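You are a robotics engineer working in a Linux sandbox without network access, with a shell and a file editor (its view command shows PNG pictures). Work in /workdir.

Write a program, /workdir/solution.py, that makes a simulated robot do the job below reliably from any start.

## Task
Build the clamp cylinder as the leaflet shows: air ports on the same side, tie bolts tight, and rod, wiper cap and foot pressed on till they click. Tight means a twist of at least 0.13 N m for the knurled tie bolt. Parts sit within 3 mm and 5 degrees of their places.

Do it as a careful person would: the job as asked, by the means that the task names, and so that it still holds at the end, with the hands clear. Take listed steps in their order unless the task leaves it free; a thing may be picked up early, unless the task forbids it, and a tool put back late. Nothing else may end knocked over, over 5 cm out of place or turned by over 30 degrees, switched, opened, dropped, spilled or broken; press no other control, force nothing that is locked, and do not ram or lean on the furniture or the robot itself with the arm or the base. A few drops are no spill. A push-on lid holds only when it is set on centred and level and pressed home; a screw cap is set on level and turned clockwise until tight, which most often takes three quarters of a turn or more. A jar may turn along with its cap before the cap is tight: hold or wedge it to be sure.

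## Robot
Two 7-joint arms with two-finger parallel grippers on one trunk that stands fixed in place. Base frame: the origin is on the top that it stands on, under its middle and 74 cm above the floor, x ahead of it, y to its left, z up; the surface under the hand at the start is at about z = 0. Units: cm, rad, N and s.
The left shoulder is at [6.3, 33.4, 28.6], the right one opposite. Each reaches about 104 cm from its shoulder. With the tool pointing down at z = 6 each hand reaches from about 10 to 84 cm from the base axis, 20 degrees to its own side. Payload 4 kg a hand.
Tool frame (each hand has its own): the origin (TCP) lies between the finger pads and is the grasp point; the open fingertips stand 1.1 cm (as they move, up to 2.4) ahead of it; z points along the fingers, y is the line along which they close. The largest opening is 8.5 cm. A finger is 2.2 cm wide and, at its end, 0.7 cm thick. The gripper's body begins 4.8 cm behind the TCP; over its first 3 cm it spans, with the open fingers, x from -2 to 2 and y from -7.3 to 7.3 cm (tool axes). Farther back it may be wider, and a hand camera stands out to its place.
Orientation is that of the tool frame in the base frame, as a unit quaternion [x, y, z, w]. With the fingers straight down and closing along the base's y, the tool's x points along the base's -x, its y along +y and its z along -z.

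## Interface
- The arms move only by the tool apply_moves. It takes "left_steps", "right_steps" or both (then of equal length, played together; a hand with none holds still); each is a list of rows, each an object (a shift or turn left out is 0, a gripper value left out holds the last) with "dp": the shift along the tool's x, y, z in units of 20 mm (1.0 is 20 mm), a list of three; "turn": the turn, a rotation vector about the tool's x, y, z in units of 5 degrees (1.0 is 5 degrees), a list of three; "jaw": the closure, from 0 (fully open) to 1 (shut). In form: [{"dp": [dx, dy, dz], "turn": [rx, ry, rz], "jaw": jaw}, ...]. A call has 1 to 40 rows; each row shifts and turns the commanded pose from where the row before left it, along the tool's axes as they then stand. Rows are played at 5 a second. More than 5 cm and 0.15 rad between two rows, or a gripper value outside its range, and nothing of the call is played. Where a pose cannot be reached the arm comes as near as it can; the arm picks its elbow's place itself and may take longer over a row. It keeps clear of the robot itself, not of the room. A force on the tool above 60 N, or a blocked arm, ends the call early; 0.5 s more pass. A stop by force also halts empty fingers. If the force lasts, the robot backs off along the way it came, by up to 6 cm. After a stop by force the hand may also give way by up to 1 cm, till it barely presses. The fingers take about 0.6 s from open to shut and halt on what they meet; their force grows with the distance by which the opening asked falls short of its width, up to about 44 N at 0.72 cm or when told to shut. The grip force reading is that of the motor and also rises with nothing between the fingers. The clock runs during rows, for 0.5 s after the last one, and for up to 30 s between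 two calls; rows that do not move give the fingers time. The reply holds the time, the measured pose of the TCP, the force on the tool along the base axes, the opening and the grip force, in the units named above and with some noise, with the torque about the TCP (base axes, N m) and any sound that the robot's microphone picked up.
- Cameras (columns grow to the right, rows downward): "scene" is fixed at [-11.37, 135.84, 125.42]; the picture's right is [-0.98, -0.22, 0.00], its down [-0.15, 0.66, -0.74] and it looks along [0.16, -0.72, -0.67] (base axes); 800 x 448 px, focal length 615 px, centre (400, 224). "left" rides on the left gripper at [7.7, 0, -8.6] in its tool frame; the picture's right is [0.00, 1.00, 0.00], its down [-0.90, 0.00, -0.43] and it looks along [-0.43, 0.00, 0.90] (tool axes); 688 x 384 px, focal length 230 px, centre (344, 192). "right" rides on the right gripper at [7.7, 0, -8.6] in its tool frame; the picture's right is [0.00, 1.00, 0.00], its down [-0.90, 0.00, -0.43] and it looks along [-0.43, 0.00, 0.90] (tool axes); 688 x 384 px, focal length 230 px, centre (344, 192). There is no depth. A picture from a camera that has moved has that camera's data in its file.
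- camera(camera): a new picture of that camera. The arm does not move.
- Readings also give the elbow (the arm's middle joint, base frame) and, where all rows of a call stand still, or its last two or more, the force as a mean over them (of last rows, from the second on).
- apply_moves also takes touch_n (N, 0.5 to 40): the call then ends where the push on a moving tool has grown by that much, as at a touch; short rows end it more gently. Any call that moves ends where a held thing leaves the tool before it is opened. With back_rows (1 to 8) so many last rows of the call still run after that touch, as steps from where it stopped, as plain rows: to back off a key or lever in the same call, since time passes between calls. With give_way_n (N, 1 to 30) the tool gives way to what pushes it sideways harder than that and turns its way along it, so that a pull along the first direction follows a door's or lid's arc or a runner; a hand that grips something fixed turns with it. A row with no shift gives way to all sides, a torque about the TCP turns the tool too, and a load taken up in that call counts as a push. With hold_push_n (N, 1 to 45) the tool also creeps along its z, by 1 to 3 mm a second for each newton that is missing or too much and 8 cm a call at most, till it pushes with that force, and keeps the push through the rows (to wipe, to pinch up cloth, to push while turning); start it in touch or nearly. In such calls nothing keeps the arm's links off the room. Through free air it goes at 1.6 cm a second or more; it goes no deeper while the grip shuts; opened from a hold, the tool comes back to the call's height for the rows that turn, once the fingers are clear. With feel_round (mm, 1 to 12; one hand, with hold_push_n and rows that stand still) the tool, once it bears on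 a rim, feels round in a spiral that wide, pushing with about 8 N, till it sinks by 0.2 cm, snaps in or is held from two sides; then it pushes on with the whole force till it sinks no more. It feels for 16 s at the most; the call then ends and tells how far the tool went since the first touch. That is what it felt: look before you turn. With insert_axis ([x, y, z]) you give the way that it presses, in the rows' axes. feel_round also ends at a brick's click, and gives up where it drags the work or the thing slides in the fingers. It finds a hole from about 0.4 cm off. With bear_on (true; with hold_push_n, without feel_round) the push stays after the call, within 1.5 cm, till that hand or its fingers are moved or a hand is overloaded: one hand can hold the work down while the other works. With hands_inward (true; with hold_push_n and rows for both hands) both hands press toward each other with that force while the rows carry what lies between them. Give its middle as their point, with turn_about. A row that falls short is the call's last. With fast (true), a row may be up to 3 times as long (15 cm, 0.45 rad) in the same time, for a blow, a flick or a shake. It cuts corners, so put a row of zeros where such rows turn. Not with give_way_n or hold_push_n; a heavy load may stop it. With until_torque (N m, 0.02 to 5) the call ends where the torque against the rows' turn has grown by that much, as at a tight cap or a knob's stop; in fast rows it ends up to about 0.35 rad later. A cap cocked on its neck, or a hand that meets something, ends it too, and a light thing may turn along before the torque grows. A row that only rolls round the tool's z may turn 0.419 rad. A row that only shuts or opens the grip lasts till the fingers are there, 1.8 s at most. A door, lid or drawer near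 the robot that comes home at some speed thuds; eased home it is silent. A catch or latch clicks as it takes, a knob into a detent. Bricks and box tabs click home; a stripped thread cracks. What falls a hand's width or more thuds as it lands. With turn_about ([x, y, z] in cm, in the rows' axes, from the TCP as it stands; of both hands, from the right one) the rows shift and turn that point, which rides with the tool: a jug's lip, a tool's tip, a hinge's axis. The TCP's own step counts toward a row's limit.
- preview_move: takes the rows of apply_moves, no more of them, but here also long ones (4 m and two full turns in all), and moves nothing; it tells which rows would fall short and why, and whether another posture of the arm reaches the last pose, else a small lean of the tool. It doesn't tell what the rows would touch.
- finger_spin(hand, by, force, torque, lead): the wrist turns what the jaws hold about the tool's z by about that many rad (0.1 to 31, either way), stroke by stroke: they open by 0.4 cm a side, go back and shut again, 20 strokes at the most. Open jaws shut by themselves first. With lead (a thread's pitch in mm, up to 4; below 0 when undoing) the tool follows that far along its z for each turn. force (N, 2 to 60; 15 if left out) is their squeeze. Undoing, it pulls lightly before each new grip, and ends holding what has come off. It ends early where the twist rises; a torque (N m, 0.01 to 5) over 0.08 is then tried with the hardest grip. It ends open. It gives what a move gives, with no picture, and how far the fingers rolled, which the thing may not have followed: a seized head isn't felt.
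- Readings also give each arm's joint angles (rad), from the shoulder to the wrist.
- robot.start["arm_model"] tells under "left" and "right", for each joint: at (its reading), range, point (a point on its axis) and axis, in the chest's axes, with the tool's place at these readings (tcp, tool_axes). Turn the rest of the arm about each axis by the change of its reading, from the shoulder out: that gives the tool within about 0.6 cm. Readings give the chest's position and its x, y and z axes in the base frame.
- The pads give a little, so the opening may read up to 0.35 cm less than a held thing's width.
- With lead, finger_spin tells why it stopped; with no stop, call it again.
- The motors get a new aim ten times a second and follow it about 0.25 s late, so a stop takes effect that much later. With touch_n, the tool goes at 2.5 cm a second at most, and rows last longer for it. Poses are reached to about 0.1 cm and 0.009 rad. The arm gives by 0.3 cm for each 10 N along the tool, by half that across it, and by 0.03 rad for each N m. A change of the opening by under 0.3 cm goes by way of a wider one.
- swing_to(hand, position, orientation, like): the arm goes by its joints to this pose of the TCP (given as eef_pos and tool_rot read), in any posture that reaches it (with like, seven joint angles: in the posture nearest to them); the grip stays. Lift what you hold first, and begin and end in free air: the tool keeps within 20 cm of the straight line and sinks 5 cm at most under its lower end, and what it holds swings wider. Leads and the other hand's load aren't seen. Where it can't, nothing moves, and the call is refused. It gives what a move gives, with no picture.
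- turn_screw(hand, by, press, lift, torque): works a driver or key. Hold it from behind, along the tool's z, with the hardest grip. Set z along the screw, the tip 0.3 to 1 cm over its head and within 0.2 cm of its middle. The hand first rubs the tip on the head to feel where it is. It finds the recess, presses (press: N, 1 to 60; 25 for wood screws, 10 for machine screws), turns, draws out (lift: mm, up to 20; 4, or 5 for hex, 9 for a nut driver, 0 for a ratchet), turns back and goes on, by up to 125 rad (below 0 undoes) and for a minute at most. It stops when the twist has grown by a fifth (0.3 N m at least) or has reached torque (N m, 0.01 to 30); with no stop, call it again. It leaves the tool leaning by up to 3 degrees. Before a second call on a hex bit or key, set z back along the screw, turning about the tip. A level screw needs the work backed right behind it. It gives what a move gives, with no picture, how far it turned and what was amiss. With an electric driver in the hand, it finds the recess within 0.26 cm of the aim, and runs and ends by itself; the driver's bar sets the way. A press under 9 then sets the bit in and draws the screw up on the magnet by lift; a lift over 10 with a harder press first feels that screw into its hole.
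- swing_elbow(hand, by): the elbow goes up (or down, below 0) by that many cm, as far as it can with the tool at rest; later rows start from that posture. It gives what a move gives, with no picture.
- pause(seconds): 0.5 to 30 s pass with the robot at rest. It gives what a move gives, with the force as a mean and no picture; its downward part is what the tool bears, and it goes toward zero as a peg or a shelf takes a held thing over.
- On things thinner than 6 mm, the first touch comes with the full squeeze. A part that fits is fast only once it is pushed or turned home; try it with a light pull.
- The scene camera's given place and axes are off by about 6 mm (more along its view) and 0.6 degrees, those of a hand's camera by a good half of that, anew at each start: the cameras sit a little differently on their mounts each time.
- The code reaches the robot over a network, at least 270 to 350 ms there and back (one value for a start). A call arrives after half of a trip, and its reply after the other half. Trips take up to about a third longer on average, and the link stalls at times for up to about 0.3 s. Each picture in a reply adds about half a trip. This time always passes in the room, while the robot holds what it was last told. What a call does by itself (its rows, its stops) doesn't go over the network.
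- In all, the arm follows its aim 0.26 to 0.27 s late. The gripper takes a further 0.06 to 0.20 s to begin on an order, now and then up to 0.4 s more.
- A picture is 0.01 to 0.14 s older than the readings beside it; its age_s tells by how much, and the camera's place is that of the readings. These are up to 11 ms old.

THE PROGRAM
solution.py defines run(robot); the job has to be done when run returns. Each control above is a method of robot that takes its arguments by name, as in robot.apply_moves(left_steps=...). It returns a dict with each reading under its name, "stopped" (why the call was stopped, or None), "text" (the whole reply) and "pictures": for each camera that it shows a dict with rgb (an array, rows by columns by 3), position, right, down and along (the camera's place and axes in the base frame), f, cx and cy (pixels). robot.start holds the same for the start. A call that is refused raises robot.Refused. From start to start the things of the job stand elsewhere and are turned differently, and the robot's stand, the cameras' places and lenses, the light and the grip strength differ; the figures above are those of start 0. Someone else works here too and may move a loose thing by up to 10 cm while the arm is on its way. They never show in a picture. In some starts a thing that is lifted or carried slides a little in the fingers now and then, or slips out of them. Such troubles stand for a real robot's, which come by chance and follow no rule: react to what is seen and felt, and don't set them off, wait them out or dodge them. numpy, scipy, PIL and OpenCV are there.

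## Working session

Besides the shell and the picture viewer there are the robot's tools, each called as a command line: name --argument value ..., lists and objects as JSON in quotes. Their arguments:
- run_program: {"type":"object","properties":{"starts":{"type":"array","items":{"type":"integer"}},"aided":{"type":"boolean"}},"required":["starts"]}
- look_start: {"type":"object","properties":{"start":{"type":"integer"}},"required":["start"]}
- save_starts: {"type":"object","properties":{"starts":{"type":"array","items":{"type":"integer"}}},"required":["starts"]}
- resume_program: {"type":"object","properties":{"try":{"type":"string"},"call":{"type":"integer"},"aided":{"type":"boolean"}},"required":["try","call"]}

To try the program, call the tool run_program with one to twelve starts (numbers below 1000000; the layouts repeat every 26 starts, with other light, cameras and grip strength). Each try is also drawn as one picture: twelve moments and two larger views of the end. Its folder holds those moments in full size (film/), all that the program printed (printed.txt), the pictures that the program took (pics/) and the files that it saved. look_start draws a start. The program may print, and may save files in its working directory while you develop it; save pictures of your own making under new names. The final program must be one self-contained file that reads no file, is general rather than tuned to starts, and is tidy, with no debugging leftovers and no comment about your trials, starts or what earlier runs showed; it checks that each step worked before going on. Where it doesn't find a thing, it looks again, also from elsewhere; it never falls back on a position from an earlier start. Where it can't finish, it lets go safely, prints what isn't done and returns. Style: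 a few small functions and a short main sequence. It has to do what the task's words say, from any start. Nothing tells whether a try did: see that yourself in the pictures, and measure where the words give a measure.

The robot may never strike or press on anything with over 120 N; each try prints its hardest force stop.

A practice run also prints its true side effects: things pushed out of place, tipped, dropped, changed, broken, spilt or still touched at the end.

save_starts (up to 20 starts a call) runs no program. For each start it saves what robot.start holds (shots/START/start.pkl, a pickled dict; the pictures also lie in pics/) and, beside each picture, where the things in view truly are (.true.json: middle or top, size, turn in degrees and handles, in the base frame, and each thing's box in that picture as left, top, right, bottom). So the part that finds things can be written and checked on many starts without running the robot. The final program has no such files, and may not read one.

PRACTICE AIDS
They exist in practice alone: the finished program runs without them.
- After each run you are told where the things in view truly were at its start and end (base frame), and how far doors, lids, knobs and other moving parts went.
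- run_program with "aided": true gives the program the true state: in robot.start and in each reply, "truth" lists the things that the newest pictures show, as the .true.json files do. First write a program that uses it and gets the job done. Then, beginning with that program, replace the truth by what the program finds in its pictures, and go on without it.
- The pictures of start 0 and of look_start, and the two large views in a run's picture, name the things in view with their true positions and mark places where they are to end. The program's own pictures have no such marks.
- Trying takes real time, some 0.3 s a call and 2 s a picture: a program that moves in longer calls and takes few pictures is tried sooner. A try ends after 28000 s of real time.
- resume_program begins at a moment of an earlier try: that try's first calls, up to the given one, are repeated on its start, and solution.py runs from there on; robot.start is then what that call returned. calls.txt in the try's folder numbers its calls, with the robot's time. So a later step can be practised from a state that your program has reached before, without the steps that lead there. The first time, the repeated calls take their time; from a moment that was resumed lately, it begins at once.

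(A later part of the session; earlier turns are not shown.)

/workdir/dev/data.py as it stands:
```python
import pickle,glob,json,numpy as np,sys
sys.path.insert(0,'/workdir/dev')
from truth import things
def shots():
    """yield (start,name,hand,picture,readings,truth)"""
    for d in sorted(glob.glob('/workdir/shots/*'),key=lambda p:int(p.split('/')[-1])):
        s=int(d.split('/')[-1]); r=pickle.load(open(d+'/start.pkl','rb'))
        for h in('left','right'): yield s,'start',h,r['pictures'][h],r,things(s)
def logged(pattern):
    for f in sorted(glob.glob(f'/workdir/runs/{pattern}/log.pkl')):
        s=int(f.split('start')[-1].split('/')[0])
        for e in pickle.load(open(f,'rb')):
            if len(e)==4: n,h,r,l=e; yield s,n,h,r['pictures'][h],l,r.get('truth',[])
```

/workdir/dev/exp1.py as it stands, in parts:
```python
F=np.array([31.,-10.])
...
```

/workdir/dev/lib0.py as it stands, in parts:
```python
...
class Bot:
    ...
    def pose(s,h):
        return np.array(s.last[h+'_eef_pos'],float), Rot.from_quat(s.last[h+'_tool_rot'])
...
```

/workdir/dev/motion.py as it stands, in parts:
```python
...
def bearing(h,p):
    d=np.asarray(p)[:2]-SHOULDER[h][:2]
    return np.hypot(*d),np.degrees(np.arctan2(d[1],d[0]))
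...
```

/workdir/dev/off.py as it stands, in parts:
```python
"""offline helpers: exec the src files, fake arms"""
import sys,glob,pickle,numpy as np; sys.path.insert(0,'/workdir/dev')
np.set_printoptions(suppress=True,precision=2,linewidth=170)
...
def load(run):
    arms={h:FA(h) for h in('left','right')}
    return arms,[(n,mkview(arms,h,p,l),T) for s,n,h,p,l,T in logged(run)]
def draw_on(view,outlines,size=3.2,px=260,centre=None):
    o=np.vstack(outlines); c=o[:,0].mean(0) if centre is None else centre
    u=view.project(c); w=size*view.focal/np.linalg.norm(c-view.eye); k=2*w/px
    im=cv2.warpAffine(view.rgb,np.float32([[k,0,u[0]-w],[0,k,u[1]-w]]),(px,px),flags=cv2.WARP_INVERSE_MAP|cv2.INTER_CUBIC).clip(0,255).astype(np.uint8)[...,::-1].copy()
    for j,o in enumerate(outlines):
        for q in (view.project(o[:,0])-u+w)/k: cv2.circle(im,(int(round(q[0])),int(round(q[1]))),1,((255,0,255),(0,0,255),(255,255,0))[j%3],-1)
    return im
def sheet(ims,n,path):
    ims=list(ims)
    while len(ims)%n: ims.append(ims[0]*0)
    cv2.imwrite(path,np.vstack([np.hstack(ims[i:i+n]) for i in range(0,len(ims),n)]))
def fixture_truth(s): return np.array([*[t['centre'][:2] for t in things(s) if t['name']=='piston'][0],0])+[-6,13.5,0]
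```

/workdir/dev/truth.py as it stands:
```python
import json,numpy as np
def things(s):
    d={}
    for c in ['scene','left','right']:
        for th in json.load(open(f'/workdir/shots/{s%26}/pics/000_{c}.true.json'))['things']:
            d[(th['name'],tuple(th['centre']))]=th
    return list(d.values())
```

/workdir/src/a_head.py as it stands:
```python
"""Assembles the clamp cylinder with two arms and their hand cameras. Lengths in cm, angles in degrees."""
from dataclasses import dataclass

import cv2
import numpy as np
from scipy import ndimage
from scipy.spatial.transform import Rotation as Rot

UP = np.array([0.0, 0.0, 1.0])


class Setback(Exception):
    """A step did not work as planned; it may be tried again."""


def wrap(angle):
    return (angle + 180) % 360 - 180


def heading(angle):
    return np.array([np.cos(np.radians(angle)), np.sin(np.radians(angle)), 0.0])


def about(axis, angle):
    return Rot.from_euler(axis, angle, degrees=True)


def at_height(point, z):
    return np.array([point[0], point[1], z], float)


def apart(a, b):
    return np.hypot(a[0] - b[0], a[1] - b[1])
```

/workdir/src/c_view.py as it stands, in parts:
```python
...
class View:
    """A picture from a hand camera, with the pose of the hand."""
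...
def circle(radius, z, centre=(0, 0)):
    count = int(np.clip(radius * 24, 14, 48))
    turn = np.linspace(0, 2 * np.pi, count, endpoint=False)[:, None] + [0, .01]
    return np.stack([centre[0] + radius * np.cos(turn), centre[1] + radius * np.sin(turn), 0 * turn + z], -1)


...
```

```bash
cd /workdir; cat > tmp/lay.py <<'E'
exec(open('dev/off.py').read())
import json
for s in range(26):
    T=things(s); F=fixture_truth(s)
    print(s,F[:2].round(0),' '.join('%s(%d,%d)'%(t['name'].split()[-1][:4],*np.round(t['centre'][:2])) for t in T if t['name'] not in('knurled tie bolt','piston','piston rod')))
print(json.dumps(things(0)[0]))
print({t['name'] for s in range(26) for t in things(s)})
E
python3 tmp/lay.py
```

```text
0 [31. 10.] buff(28,37) buff(18,10) seal(30,45) ring(14,17) plat(21,40) barr(33,28) cap(48,41) bush(41,11) cap(30,-8) foot(2,-16)
1 [31.  5.] buff(29,-8) buff(52,42) seal(21,7) ring(32,47) plat(12,25) barr(39,27) cap(21,45) bush(18,-15) boot(45,-26) cap(21,-26) foot(17,-2)
2 [31. 10.] buff(41,25) buff(18,9) seal(31,37) plat(17,33) barr(7,12) cap(26,21) bush(24,-10) cap(21,-1) foot(49,-23) leaf(56,16)
3 [31. 10.] buff(21,20) buff(25,-9) seal(22,33) ring(13,42) plat(27,61) barr(40,31) cap(40,42) bush(28,0) boot(16,8) cap(17,-22) foot(18,-6)
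4 [31. 20.] buff(21,34) buff(18,23) seal(34,53) ring(16,42) plat(2,44) barr(40,25) cap(38,41) bush(42,33) boot(23,7) cap(23,-14) foot(31,-26)
5 [31. 10.] buff(20,-9) buff(21,1) seal(27,26) ring(40,36) plat(14,21) barr(38,22) cap(49,36) bush(43,4) boot(15,6) cap(19,-25) foot(30,-19)
6 [31.  0.] buff(24,-17) buff(38,11) seal(18,11) ring(14,2) plat(36,32) barr(17,31) cap(34,20) bush(29,11) boot(54,-37) cap(30,-11) foot(12,-17)
7 [31.  0.] buff(20,33) buff(20,1) seal(24,51) ring(36,13) plat(36,41) barr(31,32) cap(11,15) bush(20,-6) boot(22,-25) cap(23,-35) foot(56,-40)
8 [31. 10.] buff(17,11) buff(19,21) seal(38,44) ring(21,28) barr(25,39) cap(36,30) bush(40,15) boot(45,-17) cap(41,4) foot(13,-9)
9 [31.  5.] buff(15,40) buff(24,-15) seal(46,43) ring(39,26) plat(26,41) barr(17,7) cap(13,19) bush(22,14) boot(26,-6) cap(28,-26) foot(51,-30)
10 [31. 10.] buff(13,23) buff(41,17) seal(50,37) ring(19,15) plat(23,44) barr(41,32) cap(32,62) bush(21,-6) boot(48,-37) cap(24,-22) foot(27,-13)
11 [31. 10.] buff(24,-2) buff(19,14) seal(38,51) ring(12,21) plat(19,36) barr(32,26) cap(9,44) bush(18,4) boot(12,-16) cap(5,-16) foot(34,-40)
12 [26. 15.] buff(26,-5) buff(17,3) seal(28,28) ring(20,38) barr(35,38) cap(36,51) bush(21,29) boot(25,4) cap(24,-16) foot(8,12)
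13 [26.  5.] buff(28,30) buff(18,-10) seal(38,34) ring(24,47) plat(31,19) barr(19,25) cap(8,44) bush(18,-26) boot(44,-24) cap(13,11) foot(21,-34)
14 [31. 10.] buff(36,24) seal(36,36) ring(12,46) plat(28,22) barr(17,31) cap(36,56) bush(45,-21) boot(18,-13) cap(41,12) foot(29,-38)
15 [26. -5.] buff(8,16) buff(19,-16) seal(29,40) ring(23,17) plat(41,32) barr(12,-1) cap(34,12) bush(19,-26) boot(24,-44) cap(46,-27) foot(12,-18)
16 [ 31. -10.] buff(43,-8) buff(54,22) seal(16,-11) ring(36,15) plat(12,22) barr(14,11) cap(37,30) bush(25,5) boot(22,-23) cap(29,-22) foot(36,-59)
17 [31. 15.] buff(30,40) buff(20,11) seal(29,31) ring(39,62) plat(13,48) barr(40,35) cap(52,45) bush(38,9) boot(47,-22) cap(15,22) foot(21,-4)
18 [31. 15.] buff(16,19) buff(37,41) seal(21,5) ring(28,39) plat(18,47) barr(37,27) cap(31,59) bush(10,-6) boot(29,-9) cap(46,-19) foot(24,-16)
19 [26. -5.] buff(10,-21) buff(1,26) seal(22,-17) ring(9,0) plat(34,13) barr(24,39) cap(16,18) bush(15,-13) boot(24,-54) cap(33,6) foot(23,-47)
20 [31.  5.] buff(16,16) buff(51,26) seal(40,12) ring(18,24) plat(36,33) barr(31,21) cap(25,38) bush(25,-18) boot(48,-27) cap(24,-36) foot(42,-34)
21 [26. 15.] buff(36,12) buff(-4,36) seal(22,32) ring(45,37) plat(8,19) barr(14,54) cap(35,49) bush(35,22) boot(18,-3) cap(41,-23) foot(22,-18)
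22 [ 31. -10.] buff(35,22) buff(14,26) seal(8,17) ring(13,-19) plat(26,38) barr(26,11) cap(45,32) bush(48,-43) boot(41,-56) cap(20,1) foot(25,-25)
23 [31. 10.] buff(25,-2) buff(18,31) seal(38,24) ring(30,34) plat(25,43) barr(22,21) cap(42,51) bush(15,-14) boot(45,-10) cap(28,-32) foot(26,-14)
24 [31.  0.] buff(40,8) buff(14,-2) seal(25,40) ring(53,27) plat(9,22) barr(35,23) cap(20,23) bush(29,-29) boot(45,-36) cap(20,-38) foot(10,-9)
25 [31.  0.] buff(54,36) buff(20,16) seal(39,10) ring(22,28) plat(33,40) barr(29,13) cap(32,30) bush(15,-34) boot(18,-6) cap(50,-29) foot(24,-28)
{"name": "yellow buffer", "centre": [28.1, 36.6, 0.5], "size": [3.6, 3.6, 1.0], "yaw": -99.0, "tilt": 0, "foot_top_z": [0.0, 1.0], "box": [668, 0, 685, 6]}
{'piston rod', 'clamp foot', 'knurled tie bolt', 'piston', 'cylinder barrel', 'black guide ring', 'yellow buffer', 'bronze bush', 'red wiper cap', 'front end cap', 'leaflet', 'piston plate', 'blue piston seal', 'dust boot'}
```

```bash
cd /workdir; cat > tmp/t5.py <<'E'
exec(open('dev/off.py').read())
M=pickle.load(open('tmp/mounts.pkl','rb'))
arms,V=load('008_start42')
for h in arms: arms[h].mount=M[42][h]
print([n for n,v,T in V])
F=fixture_truth(42)
ims=[]
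for n,v,T in V:
    if n=='cal': ims.append(draw_on(v,[circle(.01,0,F[:2])],size=8,px=400,centre=F+[0,0,2]))
sheet(ims[:6],3,'tmp/a.png')
E
python3 tmp/t5.py; sed -n 1,80p dev/exp1.py
```

```text
['cal', 'cal', 'cal', 'cal', 'cal', 'cal', 'yellow buffer_hover', 'yellow buffer_held', 'yellow buffer_after', 'piston_hover', 'piston_held', 'piston_after', 'blue piston seal_hover', 'blue piston seal_held', 'blue piston seal_after', 'black guide ring_hover', 'black guide ring_held', 'black guide ring_after', 'piston plate_hover', 'piston plate_held', 'piston plate_after', 'piston rod_hover', 'piston rod_held', 'piston rod_after', 'piston rod_pressed', 'yellow buffer_hover', 'yellow buffer_held', 'yellow buffer_after', 'cylinder barrel_hover', 'cylinder barrel_held', 'cylinder barrel_mid', 'cylinder barrel_after', 'front end cap_hover', 'front end cap_held', 'front end cap_mid', 'front end cap_after', 'bronze bush_hover', 'bronze bush_held', 'bronze bush_mid', 'bronze bush_after', 'knurled tie bolt_hover', 'knurled tie bolt_held', 'knurled tie bolt_mid', 'spin', 'spin', 'spin']
F=np.array([31.,-10.])
def run(robot):
    log=[]; L,R=Arm(robot,'left',log),Arm(robot,'right',log)
    try: job(robot,L,R)
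    except RuntimeError as e: print('ABORT',e)
    finally: pickle.dump(log,open('log.pkl','wb'))
def near(r,name,xy):
    T=[t for t in r.get('truth',[]) if t['name']==name]
    return min(T,key=lambda t:np.hypot(*(np.array(t['centre'][:2])-xy))) if T else None
def show(r,name,xy=F):
    t=near(r,name,xy); print('   TRUTH',t and [t[k] for k in('centre','yaw','tilt','foot_top_z')]); return t
def pick(A,name,xy,d,tipz,yaw,high=24,hover=4,bottom=0,truth=True):
    print('== pick',name,A.last['time'])
    z=tipz+tip_for(d)
    A.travel([*xy,z+hover],yaw,high=high,jaw=jaw_for(d+1.6))
    t=near(A.pic(name+'_hover'),name,np.array(xy))
    if t and truth: xy=t['centre'][:2]
    if np.hypot(*(A.pos[:2]-xy))>.5: A.move([*xy,z+hover])
    A.move([*xy,z+.1]); A.fine([*xy,z],tol=.1); A.jaw(1.0)
    if A.gap<d-.4: raise RuntimeError('missed')
    off=A.rot.inv().apply(np.array([*xy,bottom])-A.pos); off[1]=A.rot.inv().apply([0,0,bottom-A.pos[2]])[1]
    return off
def tail(A): print(A.last['text'].split('chest axes')[1].split('\n',1)[1:])
def low(A,off): return A.pos+A.rot.apply(off)
def put(A,name,off,first,last,yaw,d,high=24,at=F,release=True,rise=5,mid=None):
    A.travel(np.array([*at,first+1.2])-down(yaw).apply(off),yaw,high=high); A.fine([*at,first+.5],off); show(A.pic(name+'_held'),name,at)
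    if mid:
        A.move(A.p+[0,0,mid-low(A,off)[2]],step=.4,touch_n=4); print('  bottom at',low(A,off).round(2),A.force)
        if not A.last['stopped']: A.fine([*at,mid],off); show(A.pic(name+'_mid'),name,at)
    A.move(A.p+[0,0,last-low(A,off)[2]],step=.25,touch_n=4); print('  bottom at',low(A,off).round(2),A.force)
    if A.last['stopped'] and low(A,off)[2]>last+1.0:
        A.play([(A.p,A.R)]*10,hold_push_n=8,feel_round=4); tail(A); print('  felt to',low(A,off).round(2),A.force)
        A.move(A.p+[0,0,last-low(A,off)[2]],step=.25,touch_n=4); print('  bottom at',low(A,off).round(2),A.force)
    if release:
        A.jaw(jaw_for(d+1.2)); A.move(A.p+[0,0,rise]); return show(A.pic(name+'_after'),name,at)
def press(A,top,gap,name):
    A.jaw(jaw_for(gap)); A.fine([*F,top+tip_for(gap)+.5],tol=.1); A.move(A.p+[0,0,-1.5],step=.2,touch_n=3); print('  touch',A.pos[2]-tip_for(gap))
    for f in (12,20,30,40):
        A.play([(A.p,A.R)]*6,hold_push_n=f); print('  press',f,A.pos[2]-tip_for(gap),A.force,A.extra())
        if 'click' in A.last['text']: break
    A.move(A.p+[0,0,5]); show(A.pic(name+'_pressed'),name)
def calib(A,yaws):
    for i,y in enumerate(yaws):
        A.travel([*F,(9,16,9)[i]],y,high=(20,16,12)[i]); A.pic('cal')
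def job(robot,L,R):
    R.travel([30,-45,28],0,high=30)
    L.move([40,-7.7,30]); calib(L,(-90,-135,-180)); L.travel([36,30,26],-150)
    calib(R,(0,-45,-90))
    put(R,'yellow buffer',pick(R,'yellow buffer',(43.3,-7.6),3.6,.45,-90,high=12),3.0,2.2,-90,3.6,high=10)
    put(R,'piston',pick(R,'piston',(37,-23.5),2.4,5.3,-90,high=16,bottom=2.4),3.6,1.6,-90,2.4,high=14)
    R.travel([35,-45,26],-90)
    put(L,'blue piston seal',pick(L,'blue piston seal',(15.7,-11),5,.12,-120),6.8,4.0,-120,5,high=14)
    put(L,'black guide ring',pick(L,'black guide ring',(35.7,14.7),4.8,.12,-120,high=16),6.8,4.8,-120,4.8,high=14)
    L.travel([36,40,26],-120)
    put(R,'piston plate',pick(R,'piston plate',(11.5,22.4),4.9,.12,180,high=24),6.8,5.6,-120,4.9,high=18)
    put(R,'piston rod',pick(R,'piston rod',(37,-30.3),1.4,14.4,-90,high=26,hover=5,bottom=2.6),6.8,5.0,-90,1.4,high=25,rise=5.5)
    press(R,21.3,0,'piston rod')
    R.travel([30,-40,30],-120,high=30)
    put(L,'yellow buffer',pick(L,'yellow buffer',(53.8,21.9),3.6,.15,-90,high=33),20.7,14.3,-90,3.6,high=33,rise=9)
    L.travel([36,40,30],-130,high=30)
    put(R,'cylinder barrel',pick(R,'cylinder barrel',(14,11),5.6,8.7,180,high=28),20.7,5.9,180,5.6,high=34,rise=9,mid=8.5)
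    R.travel([30,-40,30],180,high=30)
    off=pick(L,'front end cap',(36.6,29.6),3.0,2.6,-130,high=28)
    put(L,'front end cap',off,20.7,12.0,67,3.0,high=29,rise=9,mid=13.5)
    L.travel([36,40,30],120,high=30)
    put(R,'bronze bush',pick(R,'bronze bush',(24.6,5),2.6,2.6,180,high=28),20.7,13.4,180,2.6,high=29,rise=7,mid=17)
    off=pick(R,'knurled tie bolt',(37,-35.5),1.8,13.9,-90,high=26)
    at=F+[2.75,-2.75]
    put(R,'knurled tie bolt',off,14.6,0.5,-180,1.8,high=38,at=at,release=False,mid=3.2)
    for by in (1.5,6,12):
        R.last=robot.finger_spin(hand='right',by=by,torque=.17,lead=2); R.sync(); print(R.pos,R.angles(),R.last['time'],R.last['stopped']);tail(R); show(R.pic('spin'),'knurled tie bolt',at)
```

View /workdir/tmp/a.png

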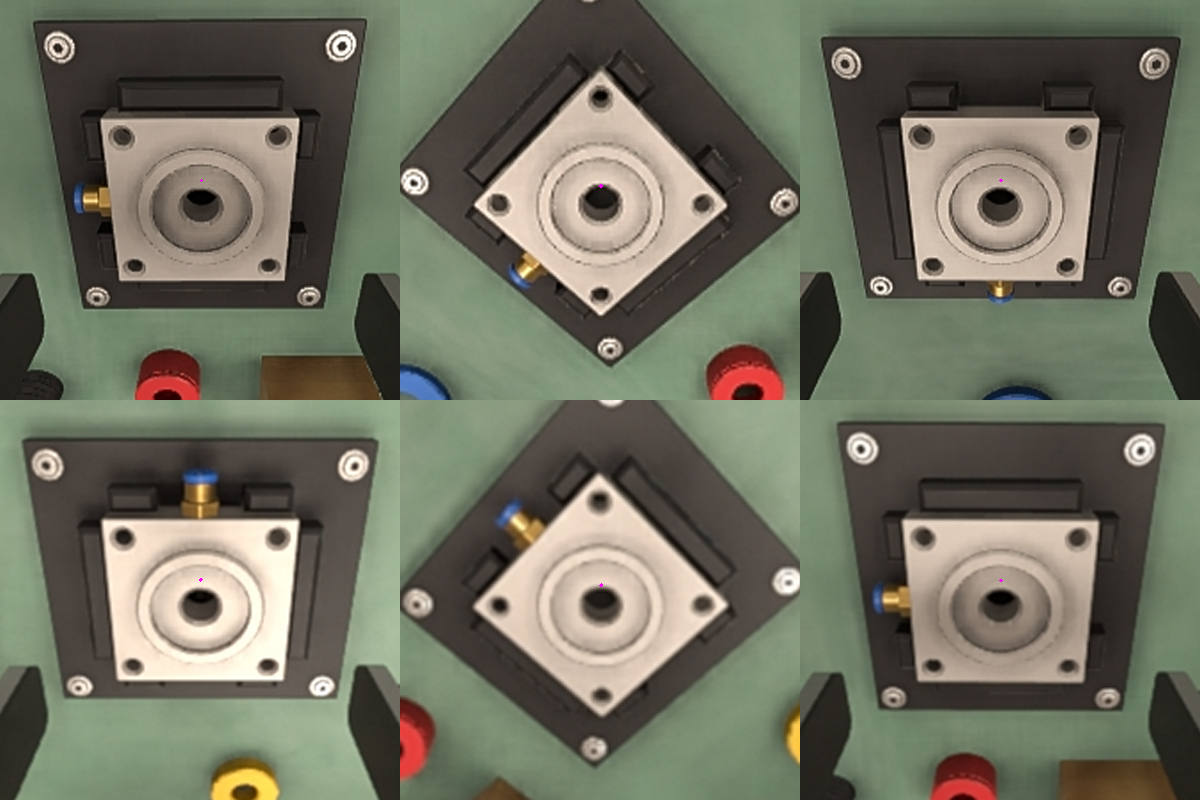

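```bash
cd /workdir; df -h . | tail -1; cat > src/d_arm.py <<'E'
# ---------------------------------------------------------------- the arms

GAPS = (0, 1.26, 2.52, 3.82, 5.13, 6.87, 8.52)
JAWS = (1, .85, .7, .55, .4, .2, 0)
FINGER_LENGTHS = (2.4, 2.44, 2.39, 2.27, 2.07, 1.68, 1.08)
WRIST_LENGTH, NEAR_REACH, FAR_REACH = 31, 25.5, 71
WRIST_RANGE = 150
ROW_LENGTH, ROW_TURN = 4.5, 8


def jaw(gap):
    return float(np.interp(gap, GAPS, JAWS))


def finger_length(gap):
    """How far the fingertips stand ahead of the TCP."""
    return np.interp(gap, GAPS, FINGER_LENGTHS)


def pointing(yaw, tilt=0):
    """The tool pointing down with its camera looking toward yaw; tilt leans it to the camera's side."""
    return Rot.from_euler('ZY', [yaw, 180 - tilt], degrees=True)


def hand_spheres(gap):
    """The hand as spheres in the tool frame: x, y, z, radius."""
    tip = finger_length(gap)
    finger = ((.1, tip - 1.1, 1.1), (.6, tip - 3, 1.4), (1.2, -3, 1.9), (1.1, -6, 2.2))
    fingers = [(0, side * (gap / 2 + y), z, radius) for side in (-1, 1) for y, z, radius in finger]
    return np.array(fingers + [(0, 0, -9.3, 4.3), (0, 0, -15, 4.5), (0, 0, -21, 4.7), (7.7, 0, -8.6, 3)])


def line(start, end, length=ROW_LENGTH, angle=ROW_TURN):
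    """The poses from one pose to another, in steps of at most this length and angle."""
    shift, turn = end[0] - start[0], (start[1].inv() * end[1]).as_rotvec()
    count = int(np.ceil(max(np.linalg.norm(shift) / length, np.degrees(np.linalg.norm(turn)) / angle, 1)))
    return [(start[0] + shift * k, start[1] * Rot.from_rotvec(turn * k)) for k in np.arange(1, count + 1) / count]


class Arm:
    """One arm. While it carries a part, hold is the place of that part's bottom in the tool frame."""

    def __init__(self, robot, side, readings):
        self.robot, self.side, self.readings = robot, side, readings
        self.outward = 1 if side == 'left' else -1
        self.shoulder = np.array([6.3, 33.4 * self.outward, 28.6])
        self.aim, self.part, self.hold, self.clicked = self.rot, None, None, False
        picture, to_tool = robot.start['pictures'][side], self.rot.inv()
        axes = Rot.from_matrix(np.transpose([picture[axis] for axis in ('right', 'down', 'along')]))
        self.mount = np.r_[(to_tool * axes).as_rotvec(), to_tool.apply(picture['position'] - self.pos)]

    pos = property(lambda self: np.array(self.readings[self.side + '_eef_pos'], float))
    rot = property(lambda self: Rot.from_quat(self.readings[self.side + '_tool_rot']))
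    gap = property(lambda self: self.readings[self.side + '_finger_gap'])
    yaw = property(lambda self: bearing(self.rot.apply([0, 1, 0])) - 90)
    tilt = property(lambda self: np.degrees(np.arcsin(-self.rot.apply([1, 0, 0])[2])))
    bottom = property(lambda self: self.pos + self.rot.apply(self.hold))

    def winding(self, pos, yaw):
        """How far the wrist is turned from the middle of its range in this pose."""
        return wrap(yaw - bearing(pos - self.shoulder) - 180)

    def stretch(self, pos, rot):
        return np.linalg.norm(pos - rot.apply([0, 0, WRIST_LENGTH]) - self.shoulder)

    def reaches(self, pos, rot):
        return NEAR_REACH <= self.stretch(pos, rot) <= FAR_REACH

    def arc(self, pos, yaw, tilt):
        """Level poses round the shoulder from the present pose to this one, within the range of the wrist."""
        joints = np.degrees(self.readings[self.side + '_joint angles'])
        wound = -self.outward * (joints[4] + joints[6])
        wound += wrap(self.winding(self.pos, self.yaw) - wound)
        start = np.array([apart(self.pos, self.shoulder), bearing(self.pos - self.shoulder), wound, self.tilt])
        end = np.array([apart(pos, self.shoulder), bearing(pos - self.shoulder), self.winding(pos, yaw), tilt])
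        out, swing, wind, lean = end - start
        length = np.hypot(out, np.radians(swing) * max(start[0], end[0]))
        count = int(max(length / ROW_LENGTH, np.hypot(swing + wind, lean) / ROW_TURN)) + 2
        return [(at_height(self.shoulder + radius * heading(azimuth), 0), pointing(azimuth + 180 + wound, leaning))
                for radius, azimuth, wound, leaning in np.linspace(start, end, count)]

    def rows(self, poses):
        return [{'dp': (rot.inv().apply(next_pos - pos) / 2).tolist(),
                 'turn': ((rot.inv() * next_rot).as_rotvec(degrees=True) / 5).tolist()}
                for (pos, rot), (next_pos, next_rot) in zip([(self.pos, self.rot)] + poses, poses)]

    def can_follow(self, poses):
        rows = self.rows(poses[::-(len(poses) // 40 + 1)][::-1])
        try:
            return 'fall short' not in self.robot.preview_move(**{self.side + '_steps': rows})['text']
        except self.robot.Refused:
            return False

    def play(self, rows, **limits):
        """Plays rows, and tells whether they ran to their end without meeting the given limit."""
        for first in range(0, len(rows), 40):
            reply = self.robot.apply_moves(**{self.side + '_steps': rows[first:first + 40]}, **limits)
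            self.readings.update(reply)
            self.clicked |= 'snap' in str(reply.get('heard'))
            if self.part and self.gap < self.part.kind.width - .8:
                name, self.part = self.part.kind.name, None
                raise Setback(f'the {name} slipped out of the fingers')
            if reply['stopped'] and not limits:
                raise Setback(reply['stopped'])
            if reply['stopped']:
                return False
        return True

    def move(self, pos, step=ROW_LENGTH, gap=None, **limits):
        rows = self.rows(line((self.pos, self.rot), (pos, self.aim), step))
        if gap is not None:
            rows[0]['jaw'] = jaw(gap)
        return self.play(rows, **limits)

    def settle(self, pos, tolerance=.08):
        """Takes out the small error that a move has left."""
        for _ in range(3):
            if np.abs(pos - self.pos).max() > 1:
                raise Setback('the hand did not get where it should')
            if np.abs(pos - self.pos).max() > tolerance:
                self.move(pos)

    def lower(self, point, step, touch):
        """Brings the held part over the point, then down to it or till it touches; gives the height reached."""
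        end = point - self.aim.apply(self.hold), self.aim
        over = at_height(end[0], self.pos[2]), self.aim
        if apart(over[0], self.pos) > 1.5:
            raise Setback('the hand is not over its goal')
        self.play(self.rows([over, over] + line(over, end, step)), touch_n=touch)
        return self.bottom[2]

    def set_gap(self, gap):
        self.play([{'jaw': jaw(gap)}])

    def let_go(self):
        part, self.part = self.part, None
        self.set_gap(part.kind.width + 1.1)

    def look(self):
        return View(self, self.robot.camera(camera=self.side)['pictures'][self.side])


E
python3 - <<'E'
import re
p='/workdir/src/a_head.py'; s=open(p).read()
s=s.replace('''def about(axis''','''def bearing(vector):
    return np.degrees(np.arctan2(vector[1], vector[0]))


def about(axis''')
open(p,'w').write(s)
import sys; sys.path.insert(0,'/workdir/dev')
from truth import things
print({(t['name'],tuple(t['foot_top_z']),t['tilt']) for s in range(26) for t in things(s)})
print([(t['centre'][:2],t['yaw'],t['size']) for s in range(26) for t in things(s) if t['name']=='leaflet'])
E
cat > tmp/t6.py <<'E'
exec(open('dev/off.py').read())
M=pickle.load(open('tmp/mounts.pkl','rb'))
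arms,V=load('008_start42')
for h in arms: arms[h].mount=M[42][h]
ims=[]
for n,v,T in V:
    if n in('front end cap_hover','bronze bush_after'):
        t=[t for t in T if t['name']=='front end cap'][0]
        ims.append(draw_on(v,[circle(.01,0)],size=6,px=400,centre=np.array(t['centre'])))
arms,V=load('013_start42')
for n,v,T in V[::2]:
    t=[t for t in T if n.split('_')[0] in t['name']][0]
    ims.append(draw_on(v,[circle(.01,0)],size=3,px=400,centre=np.array(t['centre'])))
sheet(ims[:6],3,'tmp/a.png')
E
python3 tmp/t6.py
```

```text
/dev/vda        252G  2.1G   80G   3% /
{('dust boot', (0.0, 2.0), 0), ('leaflet', (0.0, 26.5), 0), ('front end cap', (0.0, 3.9), 0), ('knurled tie bolt', (0.0, 15.4), 0), ('cylinder barrel', (0.0, 10.0), 0), ('clamp foot', (0.0, 2.7), 0), ('bronze bush', (0.0, 3.2), 0), ('yellow buffer', (0.0, 1.0), 0), ('black guide ring', (0.0, 0.8), 0), ('piston plate', (0.0, 0.8), 0), ('piston', (2.4, 7.2), 0), ('piston rod', (2.6, 17.9), 0), ('blue piston seal', (0.0, 0.8), 0), ('red wiper cap', (0.0, 1.9), 0)}
[([55.5, 15.8], -94.0, [42.0, 19.3, 26.5])]
```

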